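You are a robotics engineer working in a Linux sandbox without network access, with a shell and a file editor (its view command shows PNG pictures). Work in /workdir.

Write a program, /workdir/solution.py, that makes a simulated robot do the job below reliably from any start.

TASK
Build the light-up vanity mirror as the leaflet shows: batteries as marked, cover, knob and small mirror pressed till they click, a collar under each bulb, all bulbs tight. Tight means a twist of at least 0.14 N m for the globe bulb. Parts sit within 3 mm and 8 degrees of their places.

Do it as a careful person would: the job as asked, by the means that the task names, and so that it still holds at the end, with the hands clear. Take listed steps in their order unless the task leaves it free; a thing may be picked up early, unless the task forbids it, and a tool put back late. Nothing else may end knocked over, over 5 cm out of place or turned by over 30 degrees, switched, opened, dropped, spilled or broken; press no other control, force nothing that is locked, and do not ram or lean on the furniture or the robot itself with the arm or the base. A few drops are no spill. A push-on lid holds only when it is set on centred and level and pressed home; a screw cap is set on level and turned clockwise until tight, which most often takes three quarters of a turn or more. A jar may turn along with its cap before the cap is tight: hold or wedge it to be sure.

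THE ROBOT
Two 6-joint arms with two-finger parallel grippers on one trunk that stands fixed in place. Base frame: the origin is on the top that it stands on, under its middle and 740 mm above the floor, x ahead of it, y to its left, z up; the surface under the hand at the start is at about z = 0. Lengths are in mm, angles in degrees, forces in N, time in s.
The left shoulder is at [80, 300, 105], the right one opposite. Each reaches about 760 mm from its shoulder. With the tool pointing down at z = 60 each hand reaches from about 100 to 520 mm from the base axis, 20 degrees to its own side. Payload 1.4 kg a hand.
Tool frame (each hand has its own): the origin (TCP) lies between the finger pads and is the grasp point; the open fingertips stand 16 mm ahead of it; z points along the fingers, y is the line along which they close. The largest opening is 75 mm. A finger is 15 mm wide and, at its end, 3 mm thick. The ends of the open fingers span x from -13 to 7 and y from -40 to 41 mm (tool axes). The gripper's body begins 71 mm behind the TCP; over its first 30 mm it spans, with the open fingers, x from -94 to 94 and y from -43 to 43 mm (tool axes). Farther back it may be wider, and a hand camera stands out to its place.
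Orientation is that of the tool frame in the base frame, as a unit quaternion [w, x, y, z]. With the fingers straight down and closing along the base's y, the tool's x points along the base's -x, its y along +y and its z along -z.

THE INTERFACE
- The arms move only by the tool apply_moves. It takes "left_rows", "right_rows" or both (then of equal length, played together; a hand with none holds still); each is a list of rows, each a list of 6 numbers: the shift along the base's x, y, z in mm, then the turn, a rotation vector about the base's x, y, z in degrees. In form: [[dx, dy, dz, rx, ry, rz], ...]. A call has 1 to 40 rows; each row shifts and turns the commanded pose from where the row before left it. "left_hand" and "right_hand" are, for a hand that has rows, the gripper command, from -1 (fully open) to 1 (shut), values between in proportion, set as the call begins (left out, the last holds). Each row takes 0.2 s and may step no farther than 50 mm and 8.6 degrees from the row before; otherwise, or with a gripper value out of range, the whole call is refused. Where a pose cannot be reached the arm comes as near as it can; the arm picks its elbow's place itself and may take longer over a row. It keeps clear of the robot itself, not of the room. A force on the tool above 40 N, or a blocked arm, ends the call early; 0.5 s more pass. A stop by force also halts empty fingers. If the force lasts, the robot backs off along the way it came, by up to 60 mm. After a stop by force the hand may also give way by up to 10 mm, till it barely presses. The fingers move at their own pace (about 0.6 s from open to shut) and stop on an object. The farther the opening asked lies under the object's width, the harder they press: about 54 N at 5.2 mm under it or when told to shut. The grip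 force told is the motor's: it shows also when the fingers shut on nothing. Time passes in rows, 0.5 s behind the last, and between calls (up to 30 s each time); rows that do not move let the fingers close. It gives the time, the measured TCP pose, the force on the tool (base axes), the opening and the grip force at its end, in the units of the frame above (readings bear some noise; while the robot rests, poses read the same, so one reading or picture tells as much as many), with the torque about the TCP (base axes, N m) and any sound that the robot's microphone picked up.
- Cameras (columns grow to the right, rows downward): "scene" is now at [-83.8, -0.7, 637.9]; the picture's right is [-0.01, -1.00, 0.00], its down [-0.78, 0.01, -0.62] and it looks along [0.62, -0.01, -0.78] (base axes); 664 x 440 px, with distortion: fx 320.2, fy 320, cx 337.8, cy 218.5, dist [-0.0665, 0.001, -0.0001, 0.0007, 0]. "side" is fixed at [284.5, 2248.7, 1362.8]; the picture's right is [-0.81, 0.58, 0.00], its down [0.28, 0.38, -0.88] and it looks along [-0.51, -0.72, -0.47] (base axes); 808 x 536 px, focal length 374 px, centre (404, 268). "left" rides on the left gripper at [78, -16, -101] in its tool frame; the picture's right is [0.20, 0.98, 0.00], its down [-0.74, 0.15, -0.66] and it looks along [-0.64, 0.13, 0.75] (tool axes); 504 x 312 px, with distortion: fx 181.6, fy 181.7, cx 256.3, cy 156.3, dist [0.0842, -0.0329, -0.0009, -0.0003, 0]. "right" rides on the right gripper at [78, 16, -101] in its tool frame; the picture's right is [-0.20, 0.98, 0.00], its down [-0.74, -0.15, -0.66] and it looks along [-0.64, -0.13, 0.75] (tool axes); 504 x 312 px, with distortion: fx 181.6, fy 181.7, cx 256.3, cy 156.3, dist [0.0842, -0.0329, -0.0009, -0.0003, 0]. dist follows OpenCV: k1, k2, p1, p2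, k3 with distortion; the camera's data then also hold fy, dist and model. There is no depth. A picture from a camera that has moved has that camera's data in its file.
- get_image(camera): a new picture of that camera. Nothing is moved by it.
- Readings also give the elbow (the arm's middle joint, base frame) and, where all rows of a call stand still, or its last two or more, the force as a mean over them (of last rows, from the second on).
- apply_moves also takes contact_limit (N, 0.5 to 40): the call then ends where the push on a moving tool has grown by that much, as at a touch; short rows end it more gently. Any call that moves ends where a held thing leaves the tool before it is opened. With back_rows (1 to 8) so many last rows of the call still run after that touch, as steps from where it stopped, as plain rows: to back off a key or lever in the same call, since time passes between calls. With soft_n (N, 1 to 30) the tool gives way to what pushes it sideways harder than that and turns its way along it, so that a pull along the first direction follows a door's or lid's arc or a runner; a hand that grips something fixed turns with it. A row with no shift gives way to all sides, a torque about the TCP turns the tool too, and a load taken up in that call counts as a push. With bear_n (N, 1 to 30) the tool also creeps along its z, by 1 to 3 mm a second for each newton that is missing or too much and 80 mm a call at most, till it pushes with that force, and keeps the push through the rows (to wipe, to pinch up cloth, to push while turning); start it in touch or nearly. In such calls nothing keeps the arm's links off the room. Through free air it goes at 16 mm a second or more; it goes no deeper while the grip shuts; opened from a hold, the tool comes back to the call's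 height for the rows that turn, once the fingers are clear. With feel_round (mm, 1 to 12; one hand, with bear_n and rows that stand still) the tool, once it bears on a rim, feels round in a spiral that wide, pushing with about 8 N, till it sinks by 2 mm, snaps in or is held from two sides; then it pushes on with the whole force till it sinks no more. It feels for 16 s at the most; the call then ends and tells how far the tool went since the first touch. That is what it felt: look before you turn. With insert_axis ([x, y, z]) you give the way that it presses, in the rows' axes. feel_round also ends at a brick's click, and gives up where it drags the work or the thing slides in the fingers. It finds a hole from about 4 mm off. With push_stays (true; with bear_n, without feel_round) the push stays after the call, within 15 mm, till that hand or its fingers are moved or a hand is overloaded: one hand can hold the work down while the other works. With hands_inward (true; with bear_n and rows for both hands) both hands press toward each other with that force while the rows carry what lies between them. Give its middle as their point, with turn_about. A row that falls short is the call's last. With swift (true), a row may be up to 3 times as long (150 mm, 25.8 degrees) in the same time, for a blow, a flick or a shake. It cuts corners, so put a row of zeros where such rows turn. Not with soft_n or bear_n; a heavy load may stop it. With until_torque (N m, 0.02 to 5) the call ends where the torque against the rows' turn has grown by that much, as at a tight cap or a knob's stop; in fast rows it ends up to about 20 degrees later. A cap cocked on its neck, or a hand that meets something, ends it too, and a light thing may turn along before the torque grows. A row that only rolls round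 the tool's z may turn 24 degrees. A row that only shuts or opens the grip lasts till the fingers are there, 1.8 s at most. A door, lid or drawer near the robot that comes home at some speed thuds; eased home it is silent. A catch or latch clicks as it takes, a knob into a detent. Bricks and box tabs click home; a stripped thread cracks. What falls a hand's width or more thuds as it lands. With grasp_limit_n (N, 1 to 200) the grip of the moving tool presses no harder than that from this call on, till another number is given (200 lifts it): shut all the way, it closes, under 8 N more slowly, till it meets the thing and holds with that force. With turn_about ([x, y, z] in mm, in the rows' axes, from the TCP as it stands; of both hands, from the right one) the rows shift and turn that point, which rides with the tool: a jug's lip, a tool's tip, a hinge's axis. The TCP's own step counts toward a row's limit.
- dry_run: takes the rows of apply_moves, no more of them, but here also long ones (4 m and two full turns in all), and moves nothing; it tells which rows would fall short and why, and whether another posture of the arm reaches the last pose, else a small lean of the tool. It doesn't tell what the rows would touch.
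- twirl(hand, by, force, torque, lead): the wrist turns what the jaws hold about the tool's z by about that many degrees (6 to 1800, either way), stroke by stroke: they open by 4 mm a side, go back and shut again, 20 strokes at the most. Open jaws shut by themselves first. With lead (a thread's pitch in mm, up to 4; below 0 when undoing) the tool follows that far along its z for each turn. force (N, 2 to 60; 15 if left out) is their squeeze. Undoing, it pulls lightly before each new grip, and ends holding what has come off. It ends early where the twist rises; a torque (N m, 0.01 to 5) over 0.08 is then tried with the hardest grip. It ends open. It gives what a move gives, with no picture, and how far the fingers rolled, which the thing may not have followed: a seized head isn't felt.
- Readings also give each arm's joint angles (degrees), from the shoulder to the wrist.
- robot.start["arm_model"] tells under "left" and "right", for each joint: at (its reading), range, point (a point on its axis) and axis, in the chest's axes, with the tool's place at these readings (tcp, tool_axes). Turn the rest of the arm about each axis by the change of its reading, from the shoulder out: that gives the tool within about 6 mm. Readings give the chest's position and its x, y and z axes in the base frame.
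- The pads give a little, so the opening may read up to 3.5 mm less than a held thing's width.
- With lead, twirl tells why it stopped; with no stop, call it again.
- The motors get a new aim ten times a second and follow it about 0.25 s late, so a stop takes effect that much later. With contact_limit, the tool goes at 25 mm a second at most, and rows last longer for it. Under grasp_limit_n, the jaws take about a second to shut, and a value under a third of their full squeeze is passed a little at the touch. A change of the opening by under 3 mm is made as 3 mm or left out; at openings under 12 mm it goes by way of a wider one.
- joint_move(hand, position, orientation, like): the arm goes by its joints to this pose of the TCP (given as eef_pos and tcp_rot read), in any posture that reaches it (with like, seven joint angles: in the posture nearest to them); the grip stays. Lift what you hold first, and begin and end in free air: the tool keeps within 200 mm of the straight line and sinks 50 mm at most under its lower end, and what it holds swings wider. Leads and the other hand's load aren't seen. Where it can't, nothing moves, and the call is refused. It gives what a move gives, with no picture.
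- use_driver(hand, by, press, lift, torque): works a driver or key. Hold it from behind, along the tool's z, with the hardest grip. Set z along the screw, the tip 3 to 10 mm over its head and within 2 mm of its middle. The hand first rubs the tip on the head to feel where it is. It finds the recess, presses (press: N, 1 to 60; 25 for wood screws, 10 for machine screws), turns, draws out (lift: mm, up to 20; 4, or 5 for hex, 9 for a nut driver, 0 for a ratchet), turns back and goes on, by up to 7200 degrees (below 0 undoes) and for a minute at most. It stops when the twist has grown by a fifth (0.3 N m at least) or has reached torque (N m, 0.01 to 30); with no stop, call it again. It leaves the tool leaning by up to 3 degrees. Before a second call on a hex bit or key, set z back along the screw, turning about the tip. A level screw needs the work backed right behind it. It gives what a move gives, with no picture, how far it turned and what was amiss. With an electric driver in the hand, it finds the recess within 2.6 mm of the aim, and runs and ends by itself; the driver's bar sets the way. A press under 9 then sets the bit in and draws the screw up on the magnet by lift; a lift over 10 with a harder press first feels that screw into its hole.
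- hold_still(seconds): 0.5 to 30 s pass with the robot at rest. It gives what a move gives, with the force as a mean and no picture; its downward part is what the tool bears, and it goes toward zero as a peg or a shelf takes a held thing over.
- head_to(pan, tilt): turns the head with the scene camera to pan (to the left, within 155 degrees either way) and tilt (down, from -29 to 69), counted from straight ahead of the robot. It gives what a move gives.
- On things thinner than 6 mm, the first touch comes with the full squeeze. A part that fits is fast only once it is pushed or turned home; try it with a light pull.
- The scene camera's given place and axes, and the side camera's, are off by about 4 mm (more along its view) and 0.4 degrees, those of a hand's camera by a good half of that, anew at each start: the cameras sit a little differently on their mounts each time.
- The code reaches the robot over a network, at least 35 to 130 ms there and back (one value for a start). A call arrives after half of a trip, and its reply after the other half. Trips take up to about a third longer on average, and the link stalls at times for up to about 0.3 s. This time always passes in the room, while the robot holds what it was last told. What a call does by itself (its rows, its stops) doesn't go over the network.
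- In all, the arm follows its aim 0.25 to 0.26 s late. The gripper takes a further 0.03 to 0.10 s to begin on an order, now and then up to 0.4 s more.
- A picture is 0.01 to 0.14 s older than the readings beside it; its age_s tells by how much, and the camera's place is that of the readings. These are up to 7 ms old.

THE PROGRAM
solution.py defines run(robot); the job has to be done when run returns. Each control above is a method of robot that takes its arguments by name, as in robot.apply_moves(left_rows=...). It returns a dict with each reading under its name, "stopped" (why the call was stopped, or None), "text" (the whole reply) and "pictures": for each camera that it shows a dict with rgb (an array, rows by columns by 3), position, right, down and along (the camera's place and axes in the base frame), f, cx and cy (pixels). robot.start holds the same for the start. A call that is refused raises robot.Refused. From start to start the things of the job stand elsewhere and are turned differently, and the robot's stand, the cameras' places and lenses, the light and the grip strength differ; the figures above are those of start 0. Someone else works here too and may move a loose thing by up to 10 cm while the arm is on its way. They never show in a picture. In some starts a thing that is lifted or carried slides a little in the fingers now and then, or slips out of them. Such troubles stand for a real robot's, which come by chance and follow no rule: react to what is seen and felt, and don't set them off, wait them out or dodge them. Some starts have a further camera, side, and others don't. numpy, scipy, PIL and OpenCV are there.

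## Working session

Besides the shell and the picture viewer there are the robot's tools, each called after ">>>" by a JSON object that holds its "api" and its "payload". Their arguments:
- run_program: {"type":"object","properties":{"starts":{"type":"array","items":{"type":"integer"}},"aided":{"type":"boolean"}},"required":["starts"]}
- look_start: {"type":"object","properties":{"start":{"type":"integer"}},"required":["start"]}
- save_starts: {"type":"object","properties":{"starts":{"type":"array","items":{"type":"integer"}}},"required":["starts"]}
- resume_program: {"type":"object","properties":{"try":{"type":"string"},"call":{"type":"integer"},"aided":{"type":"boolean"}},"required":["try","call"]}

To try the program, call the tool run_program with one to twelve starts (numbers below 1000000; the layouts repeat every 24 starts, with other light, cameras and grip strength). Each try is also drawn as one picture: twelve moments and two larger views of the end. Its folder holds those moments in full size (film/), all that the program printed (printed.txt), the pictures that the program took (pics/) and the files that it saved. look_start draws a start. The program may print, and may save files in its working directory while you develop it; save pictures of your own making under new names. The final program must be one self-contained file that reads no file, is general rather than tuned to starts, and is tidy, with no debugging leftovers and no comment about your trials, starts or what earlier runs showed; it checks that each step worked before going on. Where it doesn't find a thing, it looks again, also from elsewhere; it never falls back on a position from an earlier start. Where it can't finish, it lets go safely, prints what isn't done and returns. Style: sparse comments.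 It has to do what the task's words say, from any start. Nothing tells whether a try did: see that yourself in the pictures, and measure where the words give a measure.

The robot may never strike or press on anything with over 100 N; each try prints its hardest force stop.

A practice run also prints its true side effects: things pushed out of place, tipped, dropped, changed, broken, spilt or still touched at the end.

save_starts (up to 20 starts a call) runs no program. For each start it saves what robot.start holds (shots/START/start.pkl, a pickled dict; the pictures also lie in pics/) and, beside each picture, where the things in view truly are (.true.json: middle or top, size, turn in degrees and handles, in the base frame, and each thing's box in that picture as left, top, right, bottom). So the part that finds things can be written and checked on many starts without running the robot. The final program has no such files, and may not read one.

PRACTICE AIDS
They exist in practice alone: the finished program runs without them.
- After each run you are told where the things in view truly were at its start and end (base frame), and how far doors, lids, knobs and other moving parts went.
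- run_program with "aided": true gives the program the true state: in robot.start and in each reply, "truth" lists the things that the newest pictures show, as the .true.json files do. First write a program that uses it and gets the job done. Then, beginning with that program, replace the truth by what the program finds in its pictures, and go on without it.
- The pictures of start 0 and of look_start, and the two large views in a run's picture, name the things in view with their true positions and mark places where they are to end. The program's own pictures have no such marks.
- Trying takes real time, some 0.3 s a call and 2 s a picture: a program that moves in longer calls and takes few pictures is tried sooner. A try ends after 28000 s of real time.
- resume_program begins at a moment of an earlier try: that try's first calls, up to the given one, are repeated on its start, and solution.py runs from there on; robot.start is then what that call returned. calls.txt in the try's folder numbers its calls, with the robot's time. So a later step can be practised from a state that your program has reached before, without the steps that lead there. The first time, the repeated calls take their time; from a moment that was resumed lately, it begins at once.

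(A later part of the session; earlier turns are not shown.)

```bash
cd /workdir; cat src/a_geom.py src/b_arm.py src/c_room.py
```

```text
import collections
import contextlib
import copy
import itertools

import cv2
import numpy as np
from scipy.spatial.transform import Rotation

X, Y, Z = np.eye(3)
norm = np.linalg.norm


# ---------------------------------------------------------------- geometry

def unit(v):
    return v / np.maximum(norm(v, axis=-1, keepdims=True), 1e-9)


def pose(p=(0, 0, 0), R=np.eye(3)):
    p, R = np.asarray(p, float), np.asarray(R, float)
    T = np.zeros(np.broadcast_shapes(p.shape[:-1], R.shape[:-2]) + (4, 4))
    T[..., :3, :3], T[..., :3, 3], T[..., 3, 3] = R, p, 1
    return T


def turn(axis, degrees):
    v = np.radians(np.asarray(degrees, float))[..., None] * np.asarray(axis, float)
    R = Rotation.from_rotvec(v.reshape(-1, 3)).as_matrix()
    return pose(R=R.reshape(v.shape[:-1] + (3, 3)))


def inv(T):
    R = np.swapaxes(T[..., :3, :3], -1, -2)
    return pose(-np.einsum('...ij,...j->...i', R, T[..., :3, 3]), R)


def apply(T, points):
    return np.asarray(points, float) @ np.swapaxes(T[..., :3, :3], -1, -2) + T[..., None, :3, 3]


def gap(A, B):
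    """Shift and turn (base axes) that take pose B to pose A."""
    spin = Rotation.from_matrix(A[:3, :3] @ B[:3, :3].T).as_rotvec(degrees=True)
    return np.r_[A[:3, 3] - B[:3, 3], spin]


def moved(T, step):
    return pose(T[:3, 3] + step[..., :3], turn(step[..., 3:], 1)[..., :3, :3] @ T[:3, :3])


def raised(T, height):
    return pose(np.multiply.outer(height, Z)) @ T


def angle(a, b):
    return np.degrees(np.arccos(np.clip((unit(a) * unit(b)).sum(-1), -1, 1)))


def heading(v):
    return np.degrees(np.arctan2(v[..., 1], v[..., 0]))


def wrap(degrees):
    return (degrees + 180) % 360 - 180


def circle(count):
    a = np.arange(count) * 2 * np.pi / count
    return np.c_[np.cos(a), np.sin(a), 0 * a]


def along(p, axis):
    """A pose at p whose z is the given axis."""
    z = unit(np.asarray(axis, float))
    y = unit(np.cross(z, X if abs(z[2]) > .9 else Z))
    return pose(p, np.c_[np.cross(y, z), y, z])


# -------------------------------------------------------------- kinematics

CHAIN = [((0, 0, 0), Z), ((20, 0, 105), Y), ((0, 0, 264), Y), ((245, 0, 60), Y),
         ((74, 0, 0), Z), ((0, 0, 0), X)]
AXES = np.array([axis for _, axis in CHAIN])
FLANGE = pose((166.3, 0, -44), [[0, 0, 1], [0, 1, 0], [-1, 0, 0]])
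LOW = np.array([-145, -88, -70, -88, -88, -118.])
HIGH = np.array([145, 118, 85, 88, 88, 118.])
MASSES = [(1, 1.47, (0, 0, 132)), (2, .98, (122, 0, 30)), (3, .47, (37, 0, 0)),
          (4, .4, (40, 0, 0)), (5, .75, (71, 0, -4))]


def links(a):
    """Frames of the six joints and of the tool, in the arm's own base."""
    a = np.asarray(a, float)
    T, frames = np.eye(4), []
    for i, (offset, axis) in enumerate(CHAIN):
        T = T @ pose(offset) @ turn(axis, a[..., i])
        frames.append(T)
    return np.stack(frames + [T @ FLANGE], -3)


def forward(a):
    return links(a)[..., 6, :, :]


def inverse(T):
    """Joint angles for tool poses; NaN where the arm is too short."""
    T = T @ inv(FLANGE)
    w = T[..., :3, 3]
    a1 = heading(w)
    M = (turn(Z, -a1) @ T)[..., :3, :3]
    pitch = np.arctan2(-M[..., 2, 0], M[..., 0, 0]) % (2 * np.pi)
    pitch = np.where(pitch > 1.25 * np.pi, pitch - 2 * np.pi, pitch)
    a5 = np.arcsin(np.clip(M[..., 1, 0], -1, 1))
    a6 = np.arctan2(-M[..., 1, 2], M[..., 1, 1])
    r = np.hypot(w[..., 0], w[..., 1]) - 20 - 74 * np.cos(pitch)
    h = w[..., 2] - 105 + 74 * np.sin(pitch)
    upper, fore = 264, np.hypot(245, 60)
    c = (r * r + h * h - upper ** 2 - fore ** 2) / (2 * upper * fore)
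    bend = np.arccos(np.where(abs(c) <= 1, c, np.nan))
    a2 = np.arctan2(r, h) - np.arctan2(fore * np.sin(bend), upper + fore * np.cos(bend))
    a3 = bend - np.arctan2(245, 60)
    return np.stack([a1, *np.degrees([a2, a3, pitch - a2 - a3, a5, a6])], -1)


def jacobian(a):
    """Tool shift (mm) and turn (degrees) for a degree of each joint."""
    F = links(a)
    axes = np.einsum('kij,kj->ki', F[:6, :3, :3], AXES)
    return np.vstack([np.radians(np.cross(axes, F[6, :3, 3] - F[:6, :3, 3])).T, axes.T])


def weight_torque(a):
    F = links(a)
    axes = np.einsum('kij,kj->ki', F[:6, :3, :3], AXES)
    torque = np.zeros(6)
    for link, mass, centre in MASSES:
        lever = apply(F[link], [centre]) - F[:link + 1, :3, 3]
        torque[:link + 1] += mass * 9.81e-3 * (np.cross(lever, -Z) * axes[:link + 1]).sum(1)
    return torque


# -------------------------------------------------------------------- arms

STIFFNESS = np.radians([80, 80, 80, 10, 10, 10])
FRICTION = np.array([.26, .22, .22, .5, .4, .4])
HOME = np.array([0, -25, 5, 70, 0, 0.])
# Joint offsets, compliance, backlash, base shift, base tilt, camera shift, camera turn.
ERROR_MEAN = np.r_[[0] * 6, [.05] * 3, [.23] * 3, [.14] * 6, 0, 0, 0, 0, -.7, [0] * 6]
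ERROR_SD = np.r_[[1.5] * 6, [.022] * 3, [.05] * 3, [.045] * 6, 8, 3, 2, .25, .45, [2] * 3, [.18] * 3]


def stretch(a):
    """From 0 to 1 as the elbow straightens, where the readings grow less reliable."""
    return np.maximum(0, -32 - a[..., 2]) / 44


class Trouble(Exception):
    pass


class Arm:
    """One arm. Angles and poses are true ones, corrected by the estimated errors."""

    def __init__(self, robot, name, errors):
        self.robot, self.name, self.errors = robot, name, errors
        side = 1 if name == 'right' else -1
        self.signs = np.array([side, 1, 1, 1, -side, side])
        model, chest = robot.start['arm_model'][name], robot.start['chest position']
        self.foot = pose(np.add(model['point'][0], chest) * [1, 1, 0])
        shot = robot.start['pictures'][name]
        eye = pose(shot['position'], Rotation.from_matrix(
            np.c_[shot['right'], shot['down'], shot['along']]).as_matrix())
        self.lens = [shot[k] for k in ('f', 'fy', 'cx', 'cy', 'dist')]
        self.size, self.white = shot['rgb'].shape[:2], np.full(3, 200, np.float32)
        self.home = HOME - [25 * side, 0, 0, 0, 0, 0]
        self.held, self.fix, self.bias, self.clicked = None, np.eye(4), np.zeros(3), False
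        self.drag = np.c_[FRICTION, np.zeros(6)]
        self.drag_doubt = np.tile(np.diag([.12, .25]) ** 2, (6, 1, 1))
        self.take(robot.start)
        self.command = self.read.copy()
        self.given_mount = inv(self.foot @ forward(self.read)) @ eye

    def take(self, reply):
        self.reply = reply
        get = lambda key: np.array(reply[f'{self.name}_{key}'], float)
        a = (get('joint angles')[[0, 1, 3, 4, 5, 6]] - [0, 0, 90, 0, 90, 0]) * self.signs
        T = pose(get('eef_pos'), Rotation.from_quat(np.roll(get('tcp_rot'), -1)).as_matrix())
        J = jacobian(a)
        self.read = a + np.linalg.solve(J.T @ J + np.eye(6), J.T @ gap(T, self.foot @ forward(a)))
        self.opening = float(get('opening'))
        heard = str(reply.get('heard'))
        self.clicked = 'snap' in heard or 'click' in heard or self.clicked and 'pop' not in heard

    def twist(self, torque, errors):
        slack = np.tanh(torque / [.33, .33, .33, .11, .11, .11])
        return errors[:6] + errors[6:12] * torque + errors[12:18] * slack

    def base(self, errors=None):
        errors = self.errors if errors is None else errors
        return moved(self.foot, np.r_[errors[18:23], 0])

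    def mount(self, errors=None):
        errors = self.errors if errors is None else errors
        return moved(self.given_mount, errors[23:29])

    def state(self):
        """Read angles and the torque that the joints carry."""
        return self.read, weight_torque(self.read + self.errors[:6]) - self.effort()

    def effort(self):
        """The motors' torque beyond the weight. A stretched elbow strays from its command unloaded."""
        lead = self.command - self.read - self.drag[:, 1]
        stray = (lead[2] - np.clip(lead[2], -.5, .5)) * (self.read[2] < -30)
        return STIFFNESS * (lead - stray * np.array([0, -.49, 1, -.51, 0, 0]))

    def angles(self):
        read, torque = self.state()
        return read + self.twist(torque, self.errors)

    def tool(self, a=None):
        return self.base() @ forward(self.angles() if a is None else a)

    def camera(self, state, errors):
        a = state[0] + self.twist(state[1], errors)
        return self.base(errors) @ forward(a) @ self.mount(errors)

    def solve(self, T):
        return inverse(inv(self.base()) @ T)

    def margin(self, a):
        read = a - self.errors[:6]
        return np.nan_to_num(np.minimum(read - LOW, HIGH - read).min(-1), nan=-99)

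    def aim(self, a, lead=0, push=None):
        """The command that holds the joints at a against friction and an outer force."""
        effort = STIFFNESS * lead
        if push is not None:
            effort = effort + np.degrees(jacobian(a)[:3].T @ push) / 1000
        command = a - self.twist(weight_torque(a) - effort, self.errors) + effort / STIFFNESS + self.drag[:, 1]
        return np.clip(command, LOW + .3, HIGH - .3)

    def send(self, commands, **options):
        rows = []
        for command in commands:
            row = gap(forward(command), forward(self.command))
            parts = int(max(norm(row[:3]) / 49.5, norm(row[3:]) / 8.5)) + 1
            rows += [(row / parts).tolist()] * parts
            self.command = command
        for i in range(0, len(rows), 40):
            self.take(self.robot.apply_moves(**{f'{self.name}_rows': rows[i:i + 40]}, **options))
            if self.reply['stopped'] or any('out of reach' in key for key in self.reply):
                self.command = self.read.copy()
                raise Trouble(f'the {self.name} arm was stopped: {self.reply["stopped"] or "out of reach"}')

    def resync(self):
        """Set the commanded pose anew; rows only shift it, and a stop of either arm alters it."""
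        T = self.foot @ forward(self.command)
        with contextlib.suppress(self.robot.Refused):
            self.take(self.robot.joint_move(
                hand=self.name, position=T[:3, 3].tolist(), like=list(self.reply[f'{self.name}_joint angles']),
                orientation=np.roll(Rotation.from_matrix(T[:3, :3]).as_quat(), 1).tolist()))

    def friction(self, a):
        return self.drag[:, 0] + .05 * abs(weight_torque(a))

    def learn(self, motion):
        """Update each moving joint's friction and sag from how far it trails in free air."""
        surprise = self.effort() / STIFFNESS - np.sign(motion[-1]) * self.friction(self.read)
        self.drag[:, 1] *= .97
        steady = (abs(motion[-1]) > .06) & (abs(motion[-3:].sum(0)) > .7)
        for j in np.flatnonzero(steady & (abs(surprise) < .9) & (self.read[2] > -35)):
            h, P = np.array([np.sign(motion[-1, j]), 1]), self.drag_doubt[j] + np.diag([.01, .03]) ** 2
            gain = P @ h / (h @ P @ h + .14 ** 2)
            self.drag[j] += gain * surprise[j]
            self.drag_doubt[j] = P - np.outer(gain, h @ P)

    def glide(self, route, step=32, spin=7, push=None, rest=0, **options):
        """Pass through joint angles, slowing at the end and leading the friction."""
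        route = np.vstack([self.angles(), route])
        T = forward(route)
        sizes = [max(norm(g[:3]) / step, norm(g[3:]) / spin, abs(d).max() / spin)
                 for g, d in zip(map(gap, T[1:], T), np.diff(route, axis=0))]
        marks = np.r_[0, np.cumsum(np.maximum(sizes, 1e-6))]
        total = marks[-1]
        count = int(np.ceil(total + (2 if total > 2 else 0)))
        while True:
            speed = np.minimum(np.minimum(np.arange(count) + .8, np.arange(count, 0, -1) - .5), 2.2)
            at = np.cumsum(speed) / speed.sum() * total
            path = np.array([np.interp(at, marks, column) for column in route.T]).T
            motion = np.diff(np.vstack([route[0], path]), axis=0)
            leads = self.friction(path[-1]) * np.clip(motion / .03, -1, 1)
            commands = [self.aim(a, lead, push) for a, lead in zip(path, leads)]
            T = forward([self.command] + commands)
            if all(norm(g[:3]) < 49 and norm(g[3:]) < 8.5 for g in map(gap, T[1:], T)):
                self.send(commands + commands[-1:] * rest, **options)
                return motion
            count += 1 + count // 8

    def straight(self, T, start=None):
        start = self.tool() if start is None else start
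        g = gap(T, start)
        count = int(max(norm(g[:3]) / 12, norm(g[3:]) / 5)) + 1
        return self.solve(np.array([moved(start, g * k / count) for k in range(1, count + 1)]))


# ------------------------------------------------------- shapes and clearance

class Solid:
    """A box, or with two sizes an upright cylinder, rounded outward by pad."""

    def __init__(self, T, half, pad=0, floor=False, profile=None):
        self.T, self.half, self.pad, self.floor = T, np.array(half, float), pad, floor
        self.reach, self.profile = norm(self.half) + pad, profile

    def distance(self, points):
        p = (points - self.T[:3, 3]) @ self.T[:3, :3]
        if len(self.half) == 2:
            p = np.stack([np.hypot(p[..., 0], p[..., 1]), p[..., 2]], -1)
        q = abs(p) - self.half
        return norm(np.maximum(q, 0), axis=-1) + np.minimum(q.max(-1), 0) - self.pad

    def outline(self, eye):
        """Points, tangents and outward normals of the silhouette seen from eye."""
        e = (eye - self.T[:3, 3]) @ self.T[:3, :3]
        if not self.half.any():
            out, k = circle(36) @ along(e, e)[:3, :3].T, self.pad / norm(e)
            rows = [(self.pad * (k * unit(e) + np.sqrt(1 - k * k) * out), np.cross(out, unit(e)), out)]
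        elif len(self.half) == 2:
            rows, out = [], circle(int(self.half[0] + 14))
            corners = np.vstack([self.profile[0] * [0, 1], self.profile, self.profile[-1] * [0, 1]])
            normals = unit(np.diff(corners, axis=0)[:, ::-1] * [1, -1])
            for (r, z), (r2, z2), n, m in zip(corners[1:], corners[2:], normals, normals[1:]):
                sight = np.c_[out @ e - r, np.full(len(out), e[2] - z)]
                o = out[((sight @ n > 0) != (sight @ m > 0)) & (r > 3)]
                rows.append((r * o + z * Z, np.cross(o, Z), unit((n + m)[0] * o + (n + m)[1] * Z)))
                lean = m[0] * r - m[1] * (e[2] - z)
                for s in (1, -1) if abs(lean) < m[0] * norm(e[:2]) else ():
                    o = turn(Z, heading(e) + s * np.degrees(np.arccos(lean / m[0] / norm(e[:2]))))[:3, 0]
                    run, count = (r2 - r) * o + (z2 - z) * Z, int(abs(z2 - z) / 3) + 1
                    p = r * o + z * Z + np.outer((np.arange(count) + .5) / count, run)
                    rows.append((p, 0 * p + unit(run), 0 * p + m[0] * o + m[1] * Z))
        else:
            rows = []
            for (i, j, k), s, t in itertools.product(((0, 1, 2), (1, 2, 0), (2, 0, 1)), (1, -1), (1, -1)):
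                if (s * e[j] > self.half[j]) != (t * e[k] > self.half[k]):
                    out, run = s * np.eye(3)[j] + t * np.eye(3)[k], np.eye(3)[i]
                    p = out * self.half + np.linspace(-run, run, int(self.half[i] / 4) + 4) * (self.half[i] - 2)
                    n = unit(np.cross(run, e - out * self.half))
                    n *= np.sign(n @ out)
                    rows.append((p + self.pad * n, 0 * p + run, 0 * p + n))
        p, tangents, outward = map(np.vstack, zip(*rows))
        return apply(self.T, p), tangents @ self.T[:3, :3].T, outward @ self.T[:3, :3].T


def lathed(*profile, T=np.eye(4)):
    """A round solid from its radii and heights, bottom first."""
    profile = np.array(profile, float)
    middle = (profile[0, 1] + profile[-1, 1]) / 2
    return Solid(T @ pose(middle * Z), (profile[:, 0].max(), profile[-1, 1] - middle), profile=profile - [0, middle])


def beads(a, b, radius, count):
    return np.c_[np.linspace(a, b, count), np.full(count, radius)]


def finger_balls():
    rows = []
    for z, thick, count in ((14, 2, 3), (9, 2.6, 4), (2, 3.6, 5), (-7, 5.5, 6), (-17, 9, 6),
                            (-29, 14, 5), (-43, 20, 4), (-58, 24, 5)):
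        r, back = max(2, thick / 2), np.interp(z, [-55, -40, 16], [-94, -58, -3])
        rows.append(beads((7 - r, thick / 2, z), (back + r, thick / 2, z), r, count))
    return np.vstack(rows)


FINGER = finger_balls()
PALM = np.vstack([beads((-78, y, -80), (-8, y, -80), 17, 3) for y in (-26, 0, 26)]
                 + [beads((-44, 0, -115), (-44, 0, -165), 32, 2)])


def hand_balls(arm, opening):
    side = FINGER + [0, opening / 2, 0, 0]
    lens = arm.given_mount[:3, 3] - 20 * arm.given_mount[:3, 2]
    return np.vstack([side, side * [1, -1, 1, 1], PALM, np.r_[lens, 19]])


def carried(T, balls):
    centres = apply(T, balls[:, :3])
    return np.concatenate([centres, np.broadcast_to(balls[:, 3:], centres.shape[:-1] + (1,))], -1)


LINK_BALLS = [(1, beads((0, 0, 150), (0, 0, 264), 44, 3)), (2, beads((30, 0, 55), (245, 0, 60), 40, 5)),
              (3, beads((20, 0, 0), (74, 0, 65), 40, 2))]


def body_balls(arm, a, hand):
    F = arm.base() @ links(a)
    return np.concatenate([carried(F[..., i, :, :], b) for i, b in LINK_BALLS + [(6, hand)]], -2)


def inner_room(a, hand):
    """How much nearer the hand may come to the arm's own upper link."""
    F = links(a)
    p = apply(inv(F[..., 1, :, :]) @ F[..., 6, :, :], hand[:, :3])
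    p[..., 2] -= np.clip(p[..., 2], 0, 264)
    return (norm(p, axis=-1) - hand[:, 3]).min(-1) - 48


def clearance(balls, solids, table=True):
    """The least distance, for each set of balls, from the table and the solids."""
    centres, radii = balls[..., :3], balls[..., 3]
    least = np.minimum(centres[..., 2] - radii, 45) if table else np.full(radii.shape, 45.)
    for solid in solids:
        near = ((centres - solid.T[:3, 3]) ** 2).sum(-1) < (solid.reach + radii + least) ** 2
        least[near] = np.minimum(least[near], solid.distance(centres[near]) - radii[near])
    return least.min(-1)


# ------------------------------------------------- the kit, in the frame's axes

BOARD_TOP, RACK_TOP, FRAME_TOP, SOCKET_TOP = 8, 29, 30, 50
SOCKETS = [(x, y) for x in (97, 26, -45) for y in (138, -138)]
RACK_HOLES = [(x, y) for x in (-95, -10, 75) for y in (240, -240)]
BAYS = [(-100, y) for y in (-28, 32, 92)]
PEG, SHAFT, HOLDER = (-22, -62), (-100, -115), (-100, 32)
THREAD, TIGHT = 1080, .14


def frame_solids(frame):
    return ([Solid(frame @ pose((0, 0, 19)), (131, 170, 11), floor=True),
             Solid(frame @ pose((26.4, 0, 30)), (94, 108, 2.3), floor=True),
             Solid(frame @ pose((*PEG, 36)), (5, 6)), Solid(frame @ pose((*SHAFT, 35)), (3, 5))]
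            + [Solid(frame @ pose((-100, y, 35)), (10.5, 12, 6)) for y in (-58, 2, 62, 122)]
            + [Solid(frame @ pose((*xy, 40)), (12, 10)) for xy in SOCKETS])


def board_solids(board):
    leaflet = board @ pose((248, 0, 140)) @ turn(Y, 36.1)
    return ([Solid(board @ pose((105, 0, 4)), (250, 440, 4), floor=True),
             Solid(leaflet @ pose((60, 0, 0)), (61, 211, 165)),
             Solid(board @ pose((880, 0, 0)), (500, 2000, 2000))]
            + [Solid(board @ pose((-10, y, 18.5)), (111, 18, 10.5)) for y in (240, -240)])


def support(board, frame, points):
    """The height of what a thing at these points would rest on."""
    b, f = abs(apply(inv(board @ pose((105, 0, 0))), points)), abs(apply(inv(frame), points))
    height = np.where((b[..., 0] < 250) & (b[..., 1] < 440), BOARD_TOP, 0.)
    return np.where((f[..., 0] < 131) & (f[..., 1] < 170), FRAME_TOP, height)
```

```bash
cd /workdir; cat src/h_hands.py
```

```text
# ------------------------------------------------------- taking and setting down

class Handler(Planner):
    def grip(self, arm, opening, force=200):
        arm.send([arm.command], grasp_limit_n=force, **{f'{arm.name}_hand': 1 - min(75, opening) / 37.5})

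    def go(self, arm, T, step=14, **options):
        path = arm.straight(T)
        if arm.margin(path).min() < -3:
            raise Trouble('out of reach')
        return arm.glide(path, step, rest=1, **options)

    def above(self, arm, T, height, lift=away, ease=0):
        """Joint angles as near to this height over T as the arm reaches; ease trades height for margin."""
        heights = np.linspace(height, 10, 16)
        a = arm.solve(np.array([lift(T, h) for h in heights]))
        margin = arm.margin(a)
        if margin.max() < 1:
            raise Trouble('out of reach')
        return a[np.where(margin > 1, heights + ease * np.minimum(margin, 9), 0).argmax()]

    def rise(self, arm, height, lift=away, step=10):
        arm.learn(self.go(arm, arm.tool(self.above(arm, arm.tool(), height, lift)), step))

    def holds(self, arm):
        return abs(arm.opening - arm.held.grasp.width) < 2.5 + .05 * arm.held.grasp.width

    def weigh(self, arm, view, clear=True):
        """Fit where the held part sits in the hand; it may have slid down or turned between the pads."""
        part, near = arm.held, copy.copy(view)
        if not self.holds(arm):
            raise Trouble(f'the {part.name} slipped out')
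        near.T, down = arm.mount(), -arm.tool()[2, :3] * [1, 0, 1]
        ray = unit(part.guess[:3, 3] - near.T[:3, 3])
        spread = np.diag([1, 1.3, 1, 2, part.wobble, 2]) ** 2
        spread[:3, :3] += 1.5 ** 2 * np.outer(ray, ray) + 3 ** 2 * np.outer(down, down)
        fits = [fit_part(part, part.T, [near], part.guess, spread, (4, 3, 2, 2))]
        if clear:
            shifts = np.array([k * down + x * X for k in range(-3, 13) for x in (-2, 0, 2)])
            spins = np.outer([0, 3, -3, 6, -6, 10, -10, 15, -15, 21, -21, 28, -28, 36, -36], Y)
            fits += [fit_part(part, T, [near], pose(part.guess[:3, 3], T[:3, :3]), spread, (3, 2, 2))
                     for T in promising(part, part.guess, near, shifts, spins)]

        def merit(fit):
            step = gap(fit[0], part.guess)
            return fit[1] - .02 * np.sqrt(step @ np.linalg.solve(spread, step))
        part.T, share = max(fits, key=merit)
        if clear and part.stem and share < .52:
            fits = [fit_part(part, T, [near], T, (1, 1, 1, 4, 4, 4), (4, 3, 2)) for T in swivels(part.T, near)]
            part.T = max([(part.T, max(.48, share + .08)), *fits], key=lambda fit: fit[1])[0]
        if clear:
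            part.guess = part.T

    def spot(self, part, view):
        """Make sure that the part lies about where it was thought to, and follow it."""
        before = part.T
        if view.shows(part.outline(before, view.T[:3, 3])[0]).mean() < .4:
            return
        self.examine(part, [view], (5, 3, 2))
        others = [p for p in self.loose() if p is not part]
        rivals = self.detect(before[:3, 3] + spots((-25, 0, 25), (-25, 0, 25), 0), [view], [type(part)])
        for T in neck_poses(part.T[:3, 3], [view], self.ground()) if part.stem else ():
            rivals.append(Bulb(T))
            self.examine(rivals[-1], [view], (5, 3, 2))
        for rival in rivals:
            if rival.score > part.score + .06 and not any(map(rival.overlaps, others)):
                part.T, part.score = rival.T, rival.score
        if part.score < min(.45, .17 + .1 * part.failures):
            self.mislay(part, before)
            raise Trouble(f'the {part.name} is gone')
        twins = part.T @ part.twins
        part.T = twins[np.einsum('kij,ij->k', twins[:, :3, :3], before[:3, :3]).argmax()]
        change = gap(part.T, before)
        if norm(change[:3]) > 16 + 20 * view.vagueness() or norm(change[3:]) > 18:
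            raise Trouble(f'the {part.name} lies otherwise')

    def mislay(self, part, T):
        self.parts.remove(part)
        self.suspects.append(T[:3, 3])

    def pinch(self, arm, part, grasp):
        """Shut on the part, and not on the rails that it may lie between."""
        T = part.T @ grasp.T
        for attempt in range(7):
            self.go(arm, T, 7)
            short = gap(arm.tool(), T)[2]
            if short > 4:
                self.snags.append(T)
                self.go(arm, away(T, short + 5), 6)
                if attempt > 2:
                    break
                T = raised(part.T @ grasp.T, 1.5) @ pose(self.random.uniform(-2.5, 2.5) * Y)
                continue
            self.grip(arm, 0, 8)
            extra = arm.opening - grasp.width
            if -.06 * grasp.width < extra < 2.5:
                return self.grip(arm, 0, part.grip)
            self.grip(arm, grasp.spread)
            if not isinstance(part, Battery):
                break
            T = raised(T, 2 if extra > 0 else -2.5)
            self.go(arm, away(T, 8), 6)
        self.suspects.append(part.T[:3, 3])
        raise Trouble(f'no hold on the {part.name}')

    def pick(self, arm, part, grasp):
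        self.park(self.other(arm))
        arm.resync()
        self.travel(arm, self.above(arm, part.T @ grasp.T, 85, ease=3))
        self.grip(arm, grasp.spread)
        self.spot(part, self.look(arm))
        arm.learn(self.go(arm, arm.tool(self.above(arm, part.T @ grasp.T, 28))))
        self.spot(part, self.look(arm))
        self.pinch(arm, part, grasp)
        part.grasp = grasp
        part.origin, part.T = (part.T, arm.tool()), inv(arm.tool()) @ part.T
        part.T[1, 3] = 0
        part.guess, part.holder, arm.held = part.T, arm, part
        self.rise(arm, 35, raised)
        self.weigh(arm, self.look(arm))

    def let_go(self, arm):
        part = arm.held
        arm.send([arm.aim(arm.angles())] * 2)
        self.grip(arm, arm.opening + 3.5)
        self.grip(arm, arm.opening + 6)
        part.T, part.holder, arm.held = arm.tool() @ part.T, None, None

    def lay(self, arm, goal):
        part = arm.held
        self.travel(arm, self.above(arm, goal @ inv(part.T), 25, raised))
        self.weigh(arm, self.look(arm))
        self.go(arm, raised(goal, -.5) @ inv(part.T), 5)
        self.let_go(arm)
        part.T = goal
        self.rise(arm, 45, step=8)

    def put_back(self, arm):
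        part, (place, tool) = arm.held, arm.held.origin
        lowest = lambda T: (carried(T, part.balls) @ [0, 0, 1, -1]).min()
        self.travel(arm, self.above(arm, tool, 35, raised))
        self.go(arm, raised(tool, lowest(place) - lowest(tool @ part.T) + .5), 5)
        self.let_go(arm)
        self.suspects.append(place[:3, 3])
        self.rise(arm, 45, step=8)

    def drag(self, part):
        """Draw a part that can't be grasped to a handier spot, with the shut fingertips on top of it."""
        arm = self.nearest(part.T)
        if self.face(arm, part.T[:3, 3], (150, 350)):
            self.spot(part, self.look(arm))
        arm, T, shift = self.drag_plan(part)
        self.park(self.other(arm))
        self.suspects += [part.T[:3, 3], part.T[:3, 3] + shift]
        self.grip(arm, 0, 20)
        arm.resync()
        self.travel(arm, self.above(arm, T, 30))
        self.go(arm, raised(T, -1), 6)
        for end in (T, pose(shift) @ T):
            self.go(arm, raised(end, -1), 7, push=-3.5 * Z)
        self.rise(arm, 45)
        self.grip(arm, 60)

    def sight(self, arm, clear=True):
        """Look at the frame and the held part, and note how far off the arm's own idea is."""
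        view = self.look(arm)
        if view.local is None and clear and view.quality[1] > 40:
            self.doubt(4, 1.5)
            if not self.register(view, 5):
                self.register(view, 14)
        if view.local is not None or clear:
            arm.fix = view.T @ inv(arm.tool() @ arm.mount())
        if arm.held:
            self.weigh(arm, view, clear)
        return view

    def reframe(self):
        middle, near = self.frame()[:3, 3] + 30 * Z, self.nearest(self.frame())
        for arm in (near, self.other(near)) * 2:
            if self.face(arm, middle + self.random.normal(0, 20, 3), (300, 420), 50):
                view = self.snap(arm)
                if self.register(view) or self.find_frame(view):
                    return
        raise Trouble('the mirror frame is not to be seen')

    def hover(self, arm, T, height, lift=away):
        """Go above a tool pose in the frame's axes; look from farther off if the frame can't be made out there."""
        for attempt in range(2):
            if attempt:
                self.reframe()
                self.park(self.other(arm))
            self.travel(arm, self.above(arm, self.frame() @ T, height, lift))
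            view = self.sight(arm)
            if view.local is not None or view.quality[1] <= 40:
                return

    def seen(self, arm):
        """The held part's pose in the frame's axes."""
        return inv(self.frame()) @ arm.fix @ arm.tool() @ arm.held.T

    def tool_for(self, arm, wanted):
        return inv(arm.fix) @ self.frame() @ wanted @ inv(arm.held.T)

    def peck(self, arm, aim):
        """Hover over the aim, then come down by the shoulder alone so that no other joint slips."""
        miss = np.zeros(3)
        for _ in range(6):
            a = arm.solve(self.tool_for(arm, pose(-.3 * miss - arm.bias) @ aim))
            if arm.margin(a) < -1:
                raise Trouble('out of reach')
            way = self.frame()[:3, :3].T @ jacobian(a)[:3, 1]
            swing = np.eye(6)[1] / -way[2]
            arm.glide([a - 4.5 * swing], 3, rest=1)
            miss = gap(self.seen(arm), aim)[:3]
            miss, height = miss - way * miss[2] / way[2], miss[2]
            arm.bias = np.clip(arm.bias + .2 * miss, -5, 5)
            if norm(miss) < .9:
                break
        arm.glide([arm.angles() + (height + 7.5) * swing], 2.5, rest=1)

    def depth(self, arm):
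        """Look how far the held part's highest end is above its lodging."""
        self.sight(arm, False)
        part, T = arm.held, self.seen(arm)
        return T[2, 3] + part.span * abs(T[2, 0]) - part.lodge

    def sink(self, arm, goal, offset, bias):
        """Follow the part down past the rim; tells whether it is lodged."""
        part = arm.held
        for attempt in range(3):
            self.go(arm, self.tool_for(arm, pose(offset + (part.lodge - part.seat - 2) * Z) @ goal), 3, push=-2 * Z)
            height, T = self.depth(arm) - max(0, bias), self.seen(arm)
            offset, drop = gap(T, goal)[:3] * [1, 1, 0], part.rim - part.lodge
            if not part.stem or norm(offset) > 8 or height > drop - 1.5:
                return height < drop / 2 and norm(offset) < 8
            if height < 2.2 + .4 * attempt and norm(offset) < 4.5:
                return True
            # The thread's tip is in the socket's mouth, so the globe's offset tells how the bulb leans.
            tip = np.degrees(np.cross(T[:3, 2], unit(offset + part.stem * Z)))
            part.T = part.guess = part.T @ inv(T) @ moved(T, np.r_[0, 0, 0, tip])
            offset = 0 * offset
        return False

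    def insert(self, arm, goal):
        """Lower the held part into its seat, trying wherever it most likely is until it passes the rim."""
        part, arm.bias = arm.held, np.zeros(3)
        top = raised(goal, part.rim - part.seat)
        self.hover(arm, top @ inv(part.T), 22, raised)
        arm.learn(self.go(arm, self.tool_for(arm, raised(top, 9)), 6))
        eye = inv(self.frame()) @ self.sight(arm, False).T
        ray, ahead = unit((self.seen(arm) - eye)[:3, 3]), np.cross((self.seen(arm) @ inv(part.T))[:3, 1], Z)
        doubt = 1.7 ** 2 * np.outer(ray, ray) + (part.stem / 22) ** 2 * np.outer(ahead, ahead) + .7 ** 2 * np.eye(3)
        mean, grid = np.zeros(3), spots(*[np.arange(-7, 7.1, .5)] * 2, 0)
        fits = lambda offsets: np.exp(-norm((offsets @ goal[:3, :3])[..., :2] / part.slack, axis=-1) ** 4)
        near, untried, levels = fits(grid[:, None] - grid), np.ones(len(grid)), []
        for attempt in range(20):
            d = (grid - mean)[:, :2]
            aim = grid[(near @ (untried * (1 + (d @ np.linalg.inv(doubt[:2, :2]) * d).sum(1) / 4) ** -3)).argmax()]
            self.peck(arm, pose(aim + mean[2] * Z) @ top)
            landed = gap(self.seen(arm), top)[:3]
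            if landed[2] < np.percentile(levels or [-.5], 70) - 1.5:
                if self.sink(arm, goal, landed * [1, 1, 0], mean[2]):
                    break
                slope = self.seen(arm)[:3, 0]
                if isinstance(part, Cover) and abs(slope[2]) > .025:
                    untried[(grid - landed * [1, 1, 0]) @ slope * np.sign(slope[2]) < 1.5] *= .3
                self.go(arm, self.tool_for(arm, pose(landed * [1, 1, 0] + 5 * Z) @ top), 4)
            else:
                if not levels:
                    gain = doubt[2] / (doubt[2, 2] + .6 ** 2)
                    mean, doubt = gain * np.clip(landed[2], -1.5, 4), doubt - np.outer(gain, doubt[2])
                levels.append(landed[2])
            untried *= (1 - .7 * fits(grid - landed)) * (1 - .3 * fits(grid - aim))
            if attempt % 5 == 4:
                self.go(arm, self.tool_for(arm, raised(top, 12)), 6)
                arm.resync()
                self.sight(arm)
        else:
            raise Trouble(f'the {part.name} does not go in')
        if self.lean(part, self.seen(arm)) > 9 + part.stem / 8:
            raise Trouble(f'the {part.name} has turned in the fingers')

    def lean(self, part, T):
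        return abs(90 - angle(T[:3, 0], Z)) if isinstance(part, Battery) else angle(T[:3, 2], Z)

    def press(self, arm):
        """Push down harder and harder until it clicks."""
        force = 6
        while force < 32 and not arm.clicked:
            force += 4.5
            arm.send([arm.aim(arm.angles(), 0, -f * Z) for f in (force - 2, force, force)])
        arm.send([arm.aim(arm.angles(), 0, -f * Z) for f in (force / 2, 0)])

    def tap(self, arm, part):
        """Press a part with the shut fingertips; tells whether it clicked."""
        spin, tilt = combinations(range(0, 360, 15), (0, 12, -12, 24, -24))
        T = (self.frame() @ pose((*part.place[:2, 3], part.lodge + part.half))
             @ turn(Z, spin) @ turn(Y, tilt) @ DOWN @ pose((-2, 0, -16)))
        cost = self.rate(arm, part, T, 0, 20) + .05 * norm(np.nan_to_num(arm.solve(T)) - arm.angles(), axis=1)
        arm.clicked = False
        if np.isfinite(cost.min()):
            T = T[cost.argmin()]
            self.grip(arm, 0, 20)
            arm.resync()
            self.travel(arm, self.above(arm, T, 14, raised))
            self.go(arm, raised(T, -2), 4)
            self.press(arm)
            self.rise(arm, 45, raised)
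            self.grip(arm, 60)
        return arm.clicked

    def stroke(self, arm, T):
        """Sweep through the poses; gives the twist that the wrist holds at the end."""
        a = arm.solve(inv(arm.fix) @ T)
        if arm.margin(a).min() < -3:
            raise Trouble('out of reach')
        arm.glide(a, rest=1)
        return arm.reply[f'{arm.name}_wrist_torque'][2]

    def screw(self, part):
        """Turn the bulb in until the pinching pads slip at a twist well over the one asked."""
        (merit, G), arm = max(((self.sweep_plan(arm, part), arm) for arm in self.arms), key=lambda o: o[0][0])
        if G is None:
            raise Trouble('no room to turn the bulb')
        poses = lambda count=len(G): self.frame() @ part.sitting() @ G[(len(G) - count) // 2:][:count]
        self.park(self.other(arm))
        arm.resync()
        self.grip(arm, 54)
        self.hover(arm, part.sitting() @ G[0], 50)
        self.go(arm, inv(arm.fix) @ poses()[0], 8)
        idle, force, firm = np.clip(self.stroke(arm, poses()), 0, .08), 19, 0
        while firm < 2 and part.turned < 1.6 * THREAD:
            count = min(len(G), max(8, (THREAD - part.turned) // 5 + 1))
            if count > 8:
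                self.sight(arm, False)
            back = norm((inv(arm.fix) @ poses() - arm.tool())[:, :3, :3], axis=(1, 2)).argmin()
            self.stroke(arm, poses()[(len(G) - count) // 2:back + 1][::-1])
            self.grip(arm, 0, force)
            if abs(arm.opening - part.width) > 4:
                raise Trouble('no hold on the bulb')
            part.turned += 5 * (count - 1)
            twist = self.stroke(arm, poses(count)) - idle
            firm = firm + 1 if twist > 1.3 * TIGHT and part.turned > THREAD else 0
            if not firm and part.turned > 1.15 * THREAD:
                force = min(30, 1.1 * force)
            self.grip(arm, 52)
        self.rise(arm, 50, step=8)
        return firm == 2
```

```bash
cd /workdir; cat src/i_job.py src/g_plan.py
```

```text
# ----------------------------------------------------------------- the job

class Seat:
    def __init__(self, kind, xy, yaw=0):
        self.kind, self.T = kind, pose((*xy, kind.seat)) @ turn(Z, yaw)
        self.part = self.arm = None

    def done(self):
        return self.part is not None and self.part.fast


class Assembly(Handler):
    def prepare(self):
        views = self.calibrate()
        self.scan(self.cells(), views)
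        plus = [('red', sign, spots((-1.5, 0, 1.5), sign * np.array([17, 18.5, 20]), 31)) for sign in (1, -1)]
        ends = colour_scores(plus, self.frame() @ pose([(*xy, 0) for xy in BAYS]), views)
        self.seats = ([Seat(Battery, xy, 90 if end > 0 else -90) for xy, end in zip(BAYS, ends)]
                      + [Seat(Cover, HOLDER, 90), Seat(Knob, SHAFT), Seat(Mirror, PEG)]
                      + [Seat(kind, xy) for kind in (Collar, Bulb) for xy in SOCKETS])

    def choose(self, seat):
        """The next carry for this seat, and whether it ends there."""
        parts, goal = [p for p in self.loose() if isinstance(p, seat.kind)], self.frame() @ seat.T
        if not parts:
            self.search_all()
            raise Trouble(f'no {seat.kind.name} was in sight')
        for part in parts:
            part.T = self.grounded(part)
        price = lambda plan: plan.cost + 12 * plan.part.failures + 150 * max(0, .5 - plan.part.score)
        direct = min((self.direct_plan(p, p.T, goal) for p in parts), key=price)
        parts.sort(key=lambda p: norm((p.T - goal)[:3, 3]) + 200 * p.failures - 500 * p.score)
        if direct.cost > 36 or direct.part.failures > 1:
            for part in parts:
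                relay = self.relay_plan(part, goal)
                if price(relay) + 4 < price(direct):
                    return relay, False
        if direct.grasp is None:
            for part in parts:
                part.failures += 1
            if parts[0].failures > 1:
                self.drag(parts[0])
            raise Trouble(f'no {seat.kind.name} could be taken')
        return direct, True

    def search_all(self):
        """Look the mat over again, and the table round it every second time."""
        self.searches, self.surveyed = self.searches + 1, False
        self.scan(self.cells(True, 0 if self.searches % 2 else 225))

    def confirm(self, arm, part):
        """Look whether the part is in its seat, from other sides too before denying it."""
        for attempt in range(3):
            if not attempt or self.face(arm, part.T[:3, 3] + self.random.normal(0, 10, 3), (150, 260), 45):
                view = self.sight(arm, False)
                T, share = fit_part(type(part)(part.T), part.T, [view], part.T, (2, 2, 1.5, 4, 4, 4), (4, 2, 2))
                miss, ray = gap(T, part.T)[:3], unit(T[:3, 3] - view.T[:3, 3])
                if share > .33 and norm(miss - .6 * ray * (ray @ miss)) < 3 and self.lean(part, T) < 8:
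                    return True
        return False

    def fit(self, plan, seat):
        arm, part = plan.arm, plan.part
        before = self.frame()
        self.pick(arm, part, plan.grasp)
        goal, arm.clicked = inv(before) @ self.adapted(plan, before @ seat.T @ part.alike()), False
        for _ in range(3):
            self.insert(arm, goal)
            if part.clicks and norm(part.T[:3, 3]) < 30:
                self.press(arm)
            if arm.clicked or not part.clicks or self.depth(arm) < (part.rim - part.lodge) / 2 + 1:
                break
            self.rise(arm, 25, raised)
        else:
            raise Trouble(f'the {part.name} does not stay in')
        self.let_go(arm)
        seat.part, seat.arm, part.place, part.fast, part.turned = part, arm, goal, arm.clicked, 0
        part.T = self.frame() @ part.sitting()
        self.doubt(.4, .15)
        self.rise(arm, 45, step=8)

    def secure(self, seat):
        """Press or turn the part home, unless it has clicked; what stays loose is taken up anew."""
        arm, part = seat.arm, seat.part
        there = part.fast or self.confirm(arm, part)
        if there and not part.fast:
            if isinstance(part, Bulb):
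                part.fast = self.screw(part)
            else:
                part.fast = not part.clicks or self.tap(arm, part) or self.tap(arm, part)
        if part.fast:
            return
        if part.turned > THREAD and there:
            part.turned = THREAD
        else:
            seat.part, part.place = None, None
            part.failures += 1
            self.suspects += [] if there else [part.T[:3, 3]]
        raise Trouble(f'the {part.name} is not home')

    def free_hands(self):
        """Lift the hands, and put back what they hold."""
        for arm in self.arms:
            part = arm.held
            if part and not self.holds(arm):
                arm.held = None
                self.mislay(part, arm.tool())
            elif not part and arm.tool()[2, 3] < 140:
                self.grip(arm, arm.opening + 12)
            if arm.tool()[2, 3] < 140:
                with contextlib.suppress(Trouble):
                    self.rise(arm, 45, raised)
            arm.resync()
            if arm.held:
                self.put_back(arm)

    def recover(self):
        self.free_hands()
        self.reframe()
        if self.suspects:
            cells = self.cells(True)
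            near = norm(cells[:, None, :2] - np.array(self.suspects)[:, :2], axis=2).min(1) < 150
            if near.any():
                self.scan(cells[near])
            self.suspects = []

    def fill(self, seat):
        shaken, troubles, self.searches = False, 0, 0
        for _ in range(32):
            plan = None
            try:
                if shaken:
                    self.recover()
                    if troubles % 5 == 0 and not seat.part:
                        self.search_all()
                shaken = False
                if seat.part:
                    return self.secure(seat)
                plan, final = self.choose(seat)
                if final:
                    self.fit(plan, seat)
                else:
                    self.pick(plan.arm, plan.part, plan.grasp)
                    self.lay(plan.arm, self.adapted(plan, plan.goal @ plan.part.twins[::3]))
            except self.mishaps as trouble:
                print(f'trying again: {trouble}')
                shaken, troubles = True, troubles + 1
                if plan:
                    plan.part.failures += 1
        raise Trouble(f'the {seat.kind.name} could not be fitted')

    def persist(self, step):
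        for attempt in range(4):
            try:
                if attempt:
                    self.free_hands()
                return step()
            except self.mishaps as trouble:
                print(f'trying again: {trouble}')
        raise Trouble('the robot is stuck')

    def finish(self):
        self.free_hands()
        for arm in self.arms:
            self.park(arm)


def run(robot):
    job = Assembly(robot)
    try:
        job.persist(job.unfold)
        job.persist(job.prepare)
        for seat in job.seats:
            job.fill(seat)
        print('the mirror is built')
    except Trouble as trouble:
        missing = ', '.join(seat.kind.name for seat in job.seats if not seat.done())
        print(f'{trouble}; not fitted: {missing or "any part"}')
    with contextlib.suppress(Trouble):
        job.persist(job.finish)


# ---------------------------------------------------------- choosing a grasp

Plan = collections.namedtuple('Plan', 'cost arm part grasp goal')


def away(T, height):
    """Tool poses raised within the plane between the fingers."""
    y = T[..., :3, 1]
    return pose(height * unit(Z - y[..., 2:] * y)) @ T


class Planner(Bench):
    def rate(self, arm, part, T, opening, rise):
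        """The cost of putting the tool at each pose from above; infinite where it can't."""
        cost = np.full(len(T), np.inf)
        a, above = arm.solve(T), arm.solve(away(T, rise))
        margin = np.minimum(arm.margin(a), arm.margin(above))
        ok = (margin > 2.5) & (T[:, 2, 2] < -.45)
        if not ok.any():
            return cost
        other = self.other(arm)
        solids = self.solids(None, [part]) + self.arm_solids(other, other.home)
        near = [s for s in solids if s.distance(T[ok][:, :3, 3]).min() < 330]
        floors, things = [s for s in near if s.floor], [s for s in near if not s.floor]
        hand = hand_balls(arm, opening)
        low, high = body_balls(arm, a[ok], hand), body_balls(arm, above[ok], hand)
        fingers = np.arange(2 * len(FINGER)) + low.shape[1] - len(hand)
        room = np.minimum(clearance(low, things, table=False), clearance(high, things, table=False))
        body = np.minimum(clearance(np.delete(low, fingers, 1), floors + things), inner_room(a[ok], hand))
        tips = clearance(low[:, fingers], floors)
        penalty = (40 * np.exp(-room / 2.5) + 40 * np.exp(-body / 5) + 30 * np.exp(-margin[ok] / 5)
                   + .008 * angle(T[ok][:, :3, 2], -Z) ** 2 + .02 * abs(a[ok][:, 5]) + 12 * stretch(a[ok]))
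        aside = np.min([clearance(low[:, fingers] + [*d, 0], floors) for d in 3.5 * circle(4)], 0)
        penalty += 18 * (aside < 0)
        for snag in self.snags:
            skew = 90 - abs(90 - angle(T[ok][:, :3, 1], snag[:3, 1]))
            penalty += 45 * np.exp(-(norm((T[ok] - snag)[:, :3, 3], axis=1) / 18) ** 2 - (skew / 20) ** 2)
        cost[ok] = np.where((room > 1 - 2.5 * min(2, part.failures)) & (body > 3) & (tips > .5), penalty, np.inf)
        return cost

    def outlook(self, arm, T):
        """A cost for seeing little of the frame from these tool poses."""
        p = apply(inv(T @ arm.mount()) @ self.frame(), PROBES[::3])
        x, y = p[..., 0] / p[..., 2], p[..., 1] / p[..., 2]
        seen = (p[..., 2] > 30) & (abs(x) < 1.25) & (abs(y) < .8) & ((y < -.2) | (abs(x) > .55))
        return 25 * np.exp(-seen.sum(-1) / 12)

    def carry_plan(self, arm, part, start, goals, later=None):
        """The cheapest grasp to take the part at start and set it at one of the goals.

        later is what each goal will cost afterwards; without it the goals are on the frame.
        """
        options = []
        for family in part.grasps(later is None):
            cost = family.cost + self.rate(arm, part, start @ family.T, family.spread, 30)
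            cost += self.random.uniform(0, 8 * part.failures, len(cost))
            options += [family._replace(T=G, cost=c) for G, c in zip(family.T, cost) if c < np.inf]
        best, known = Plan(np.inf, arm, part, None, None), {}
        for grasp in sorted(options, key=lambda grasp: grasp.cost):
            if grasp.cost + (0 if later is None else later.min()) >= best.cost:
                break
            T = goals @ grasp.T
            keys = [t.tobytes() for t in (T + 1e-7).round(2) + 0]
            if any(key not in known for key in keys):
                cost = self.rate(arm, part, T, grasp.width + 8, 22)
                known.update(zip(keys, cost + (self.outlook(arm, T) if later is None else later)))
            cost = grasp.cost + np.array([known[key] for key in keys])
            if cost.min() < best.cost:
                best = Plan(cost.min(), arm, part, grasp, goals[cost.argmin()])
        return best

    def adapted(self, plan, goals):
        """The goal to head for, now that it is known how the part sits in the hand."""
        arm, part = plan.arm, plan.part
        goals = np.concatenate([plan.goal[None], goals])
        T = goals @ inv(part.T)
        cost = self.rate(arm, part, raised(T, 3), arm.opening + 8, 20) + self.outlook(arm, T)
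        if arm.margin(arm.solve(raised(T[0], np.array([0, 22])))).min() > 1:
            cost[0] = min(cost[0] - 10, 99 if norm(gap(part.T, inv(plan.grasp.T))[3:]) < 9 else np.inf)
        if np.isinf(cost.min()):
            raise Trouble(f'the {part.name} sits badly in the fingers')
        return goals[cost.argmin()]

    def direct_plan(self, part, start, goal):
        arms = [arm for arm in self.arms if max(norm((T - arm.foot)[:2, 3]) for T in (start, goal)) < 720]
        plans = [self.carry_plan(arm, part, start, goal @ part.alike()) for arm in arms]
        return min(plans + [Plan(np.inf, None, part, None, None)], key=lambda plan: plan.cost)

    def free_spots(self, part, arms):
        """Poses in which the part can lie for a while, handy for these arms."""
        points = apply(self.board, spots(range(-280, 181, 20), range(-420, 421, 20), 0))
        points[:, 2] = self.floor(points)
        things = [s for s in self.solids(None, [part]) if not s.floor] + frame_solids(self.frame())[:1]
        room = clearance(np.c_[points + 25 * Z, 0 * points[:, 0] + 35][:, None], things, False)
        merit = 2 * room - sum(abs(norm(points - arm.foot[:3, 3], axis=1) - 290) for arm in arms)
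        poses = []
        for i in peaks(np.where((room > 8) & (points[:, 0] > 90), merit + 1e3, 0), points, 45, 30, 0):
            T = pose(points[i]) @ part.rests()
            balls = carried(T, part.balls)
            level = (self.floor(balls[:, None, :, :3] + 22 * circle(4)[:, None]) == points[i, 2]).all((1, 2))
            poses.append(T[level & (clearance(balls, things, False) > 16)])
        return np.concatenate([T for T in poses if len(T)][:5] + [np.zeros((0, 4, 4))])

    def relay_plan(self, part, goal):
        """The cheapest way to lay the part down where it is easier to take to the goal."""
        arm, alike = self.nearest(part.T), part.alike()
        rests = self.free_spots(part, (arm, self.nearest(goal)))
        later = np.array([self.direct_plan(part, T, goal).cost for T in rests])
        keep = np.argsort(later)[:14]
        if not np.isfinite(later).any():
            return Plan(np.inf, arm, part, None, None)
        return self.carry_plan(arm, part, part.T, (rests[keep, None] @ alike).reshape(-1, 4, 4),
                               np.repeat(later[keep], len(alike)))

    def drag_plan(self, part):
        """An arm, a pose of its shut fingertips on the part, and a shift to a handier spot."""
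        arm = self.nearest(part.T)
        balls, foot = part.spheres(None), arm.foot[:3, 3]
        points = [part.T[:3, 3] + 4 * Z] if isinstance(part, Collar) else []
        points += sorted(balls[:, :3] + balls[:, 3:] * Z, key=lambda p: norm(p - foot) - 9 * p[2])[:3]
        things = [s for s in self.solids(None, [part]) if not s.floor] + frame_solids(self.frame())[:1]
        shifts = np.vstack([length * circle(18) for length in (55, 110)])
        room = np.array([clearance(carried(pose(k * shifts), balls), things, False) for k in (.2, .4, .6, .8, 1)])
        toll = (.3 * abs(norm(part.T[:3, 3] + shifts - foot, axis=1) - 330) - 3 * np.minimum(room.min(0), 3)
                - np.minimum(room[-1], 25) + self.random.uniform(0, 2 * part.failures, len(shifts)))
        spin, pitch, roll = combinations(range(-24, 25, 8), range(0, 63, 4), range(-105, 106, 15))
        for point in points:
            T = (pose(point) @ turn(Z, heading(point - foot) + spin) @ turn(Y, -pitch) @ DOWN @ turn(Z, roll)
                 @ pose((-2, 0, -16)))
            first = self.rate(arm, part, T, 0, 12)
            T, first = T[first < np.inf], first[first < np.inf]
            for shift in shifts[np.argsort(toll)[:6]] if len(T) else ():
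                cost = first + sum(self.rate(arm, part, pose(k * shift) @ T, 0, 12) for k in (.5, 1))
                if cost.min() < np.inf:
                    return arm, T[cost.argmin()], shift
        raise Trouble(f'the {part.name} is out of reach')

    def sweep_plan(self, arm, part):
        """The best clockwise sweep of the tool round a standing bulb, in the bulb's axes."""
        best = (-np.inf, None)
        for tilt in (0, 9, -9, 17, -17, 25, -25, 33, -33):
            G = turn(Z, np.arange(360, -180, -5)) @ turn(Y, tilt) @ DOWN @ pose((0, 0, -4))
            T = self.frame() @ part.place @ G
            cost = np.maximum(*(self.rate(arm, part, raised(T, h), 54, 20) for h in (0, part.lodge - part.seat)))
            good = (cost - .008 * tilt ** 2 < 15)[1:] & (abs(np.diff(arm.solve(T), axis=0)).max(1) < 11)
            for start in np.flatnonzero(good[:72]):
                count = np.r_[good[start:start + 32], False].argmin()
                merit = count - cost[start + 1:start + count + 1].mean()
                if count > 5 and merit > best[0]:
                    best = (merit, G[start + 1:start + count + 1])
        return best
```

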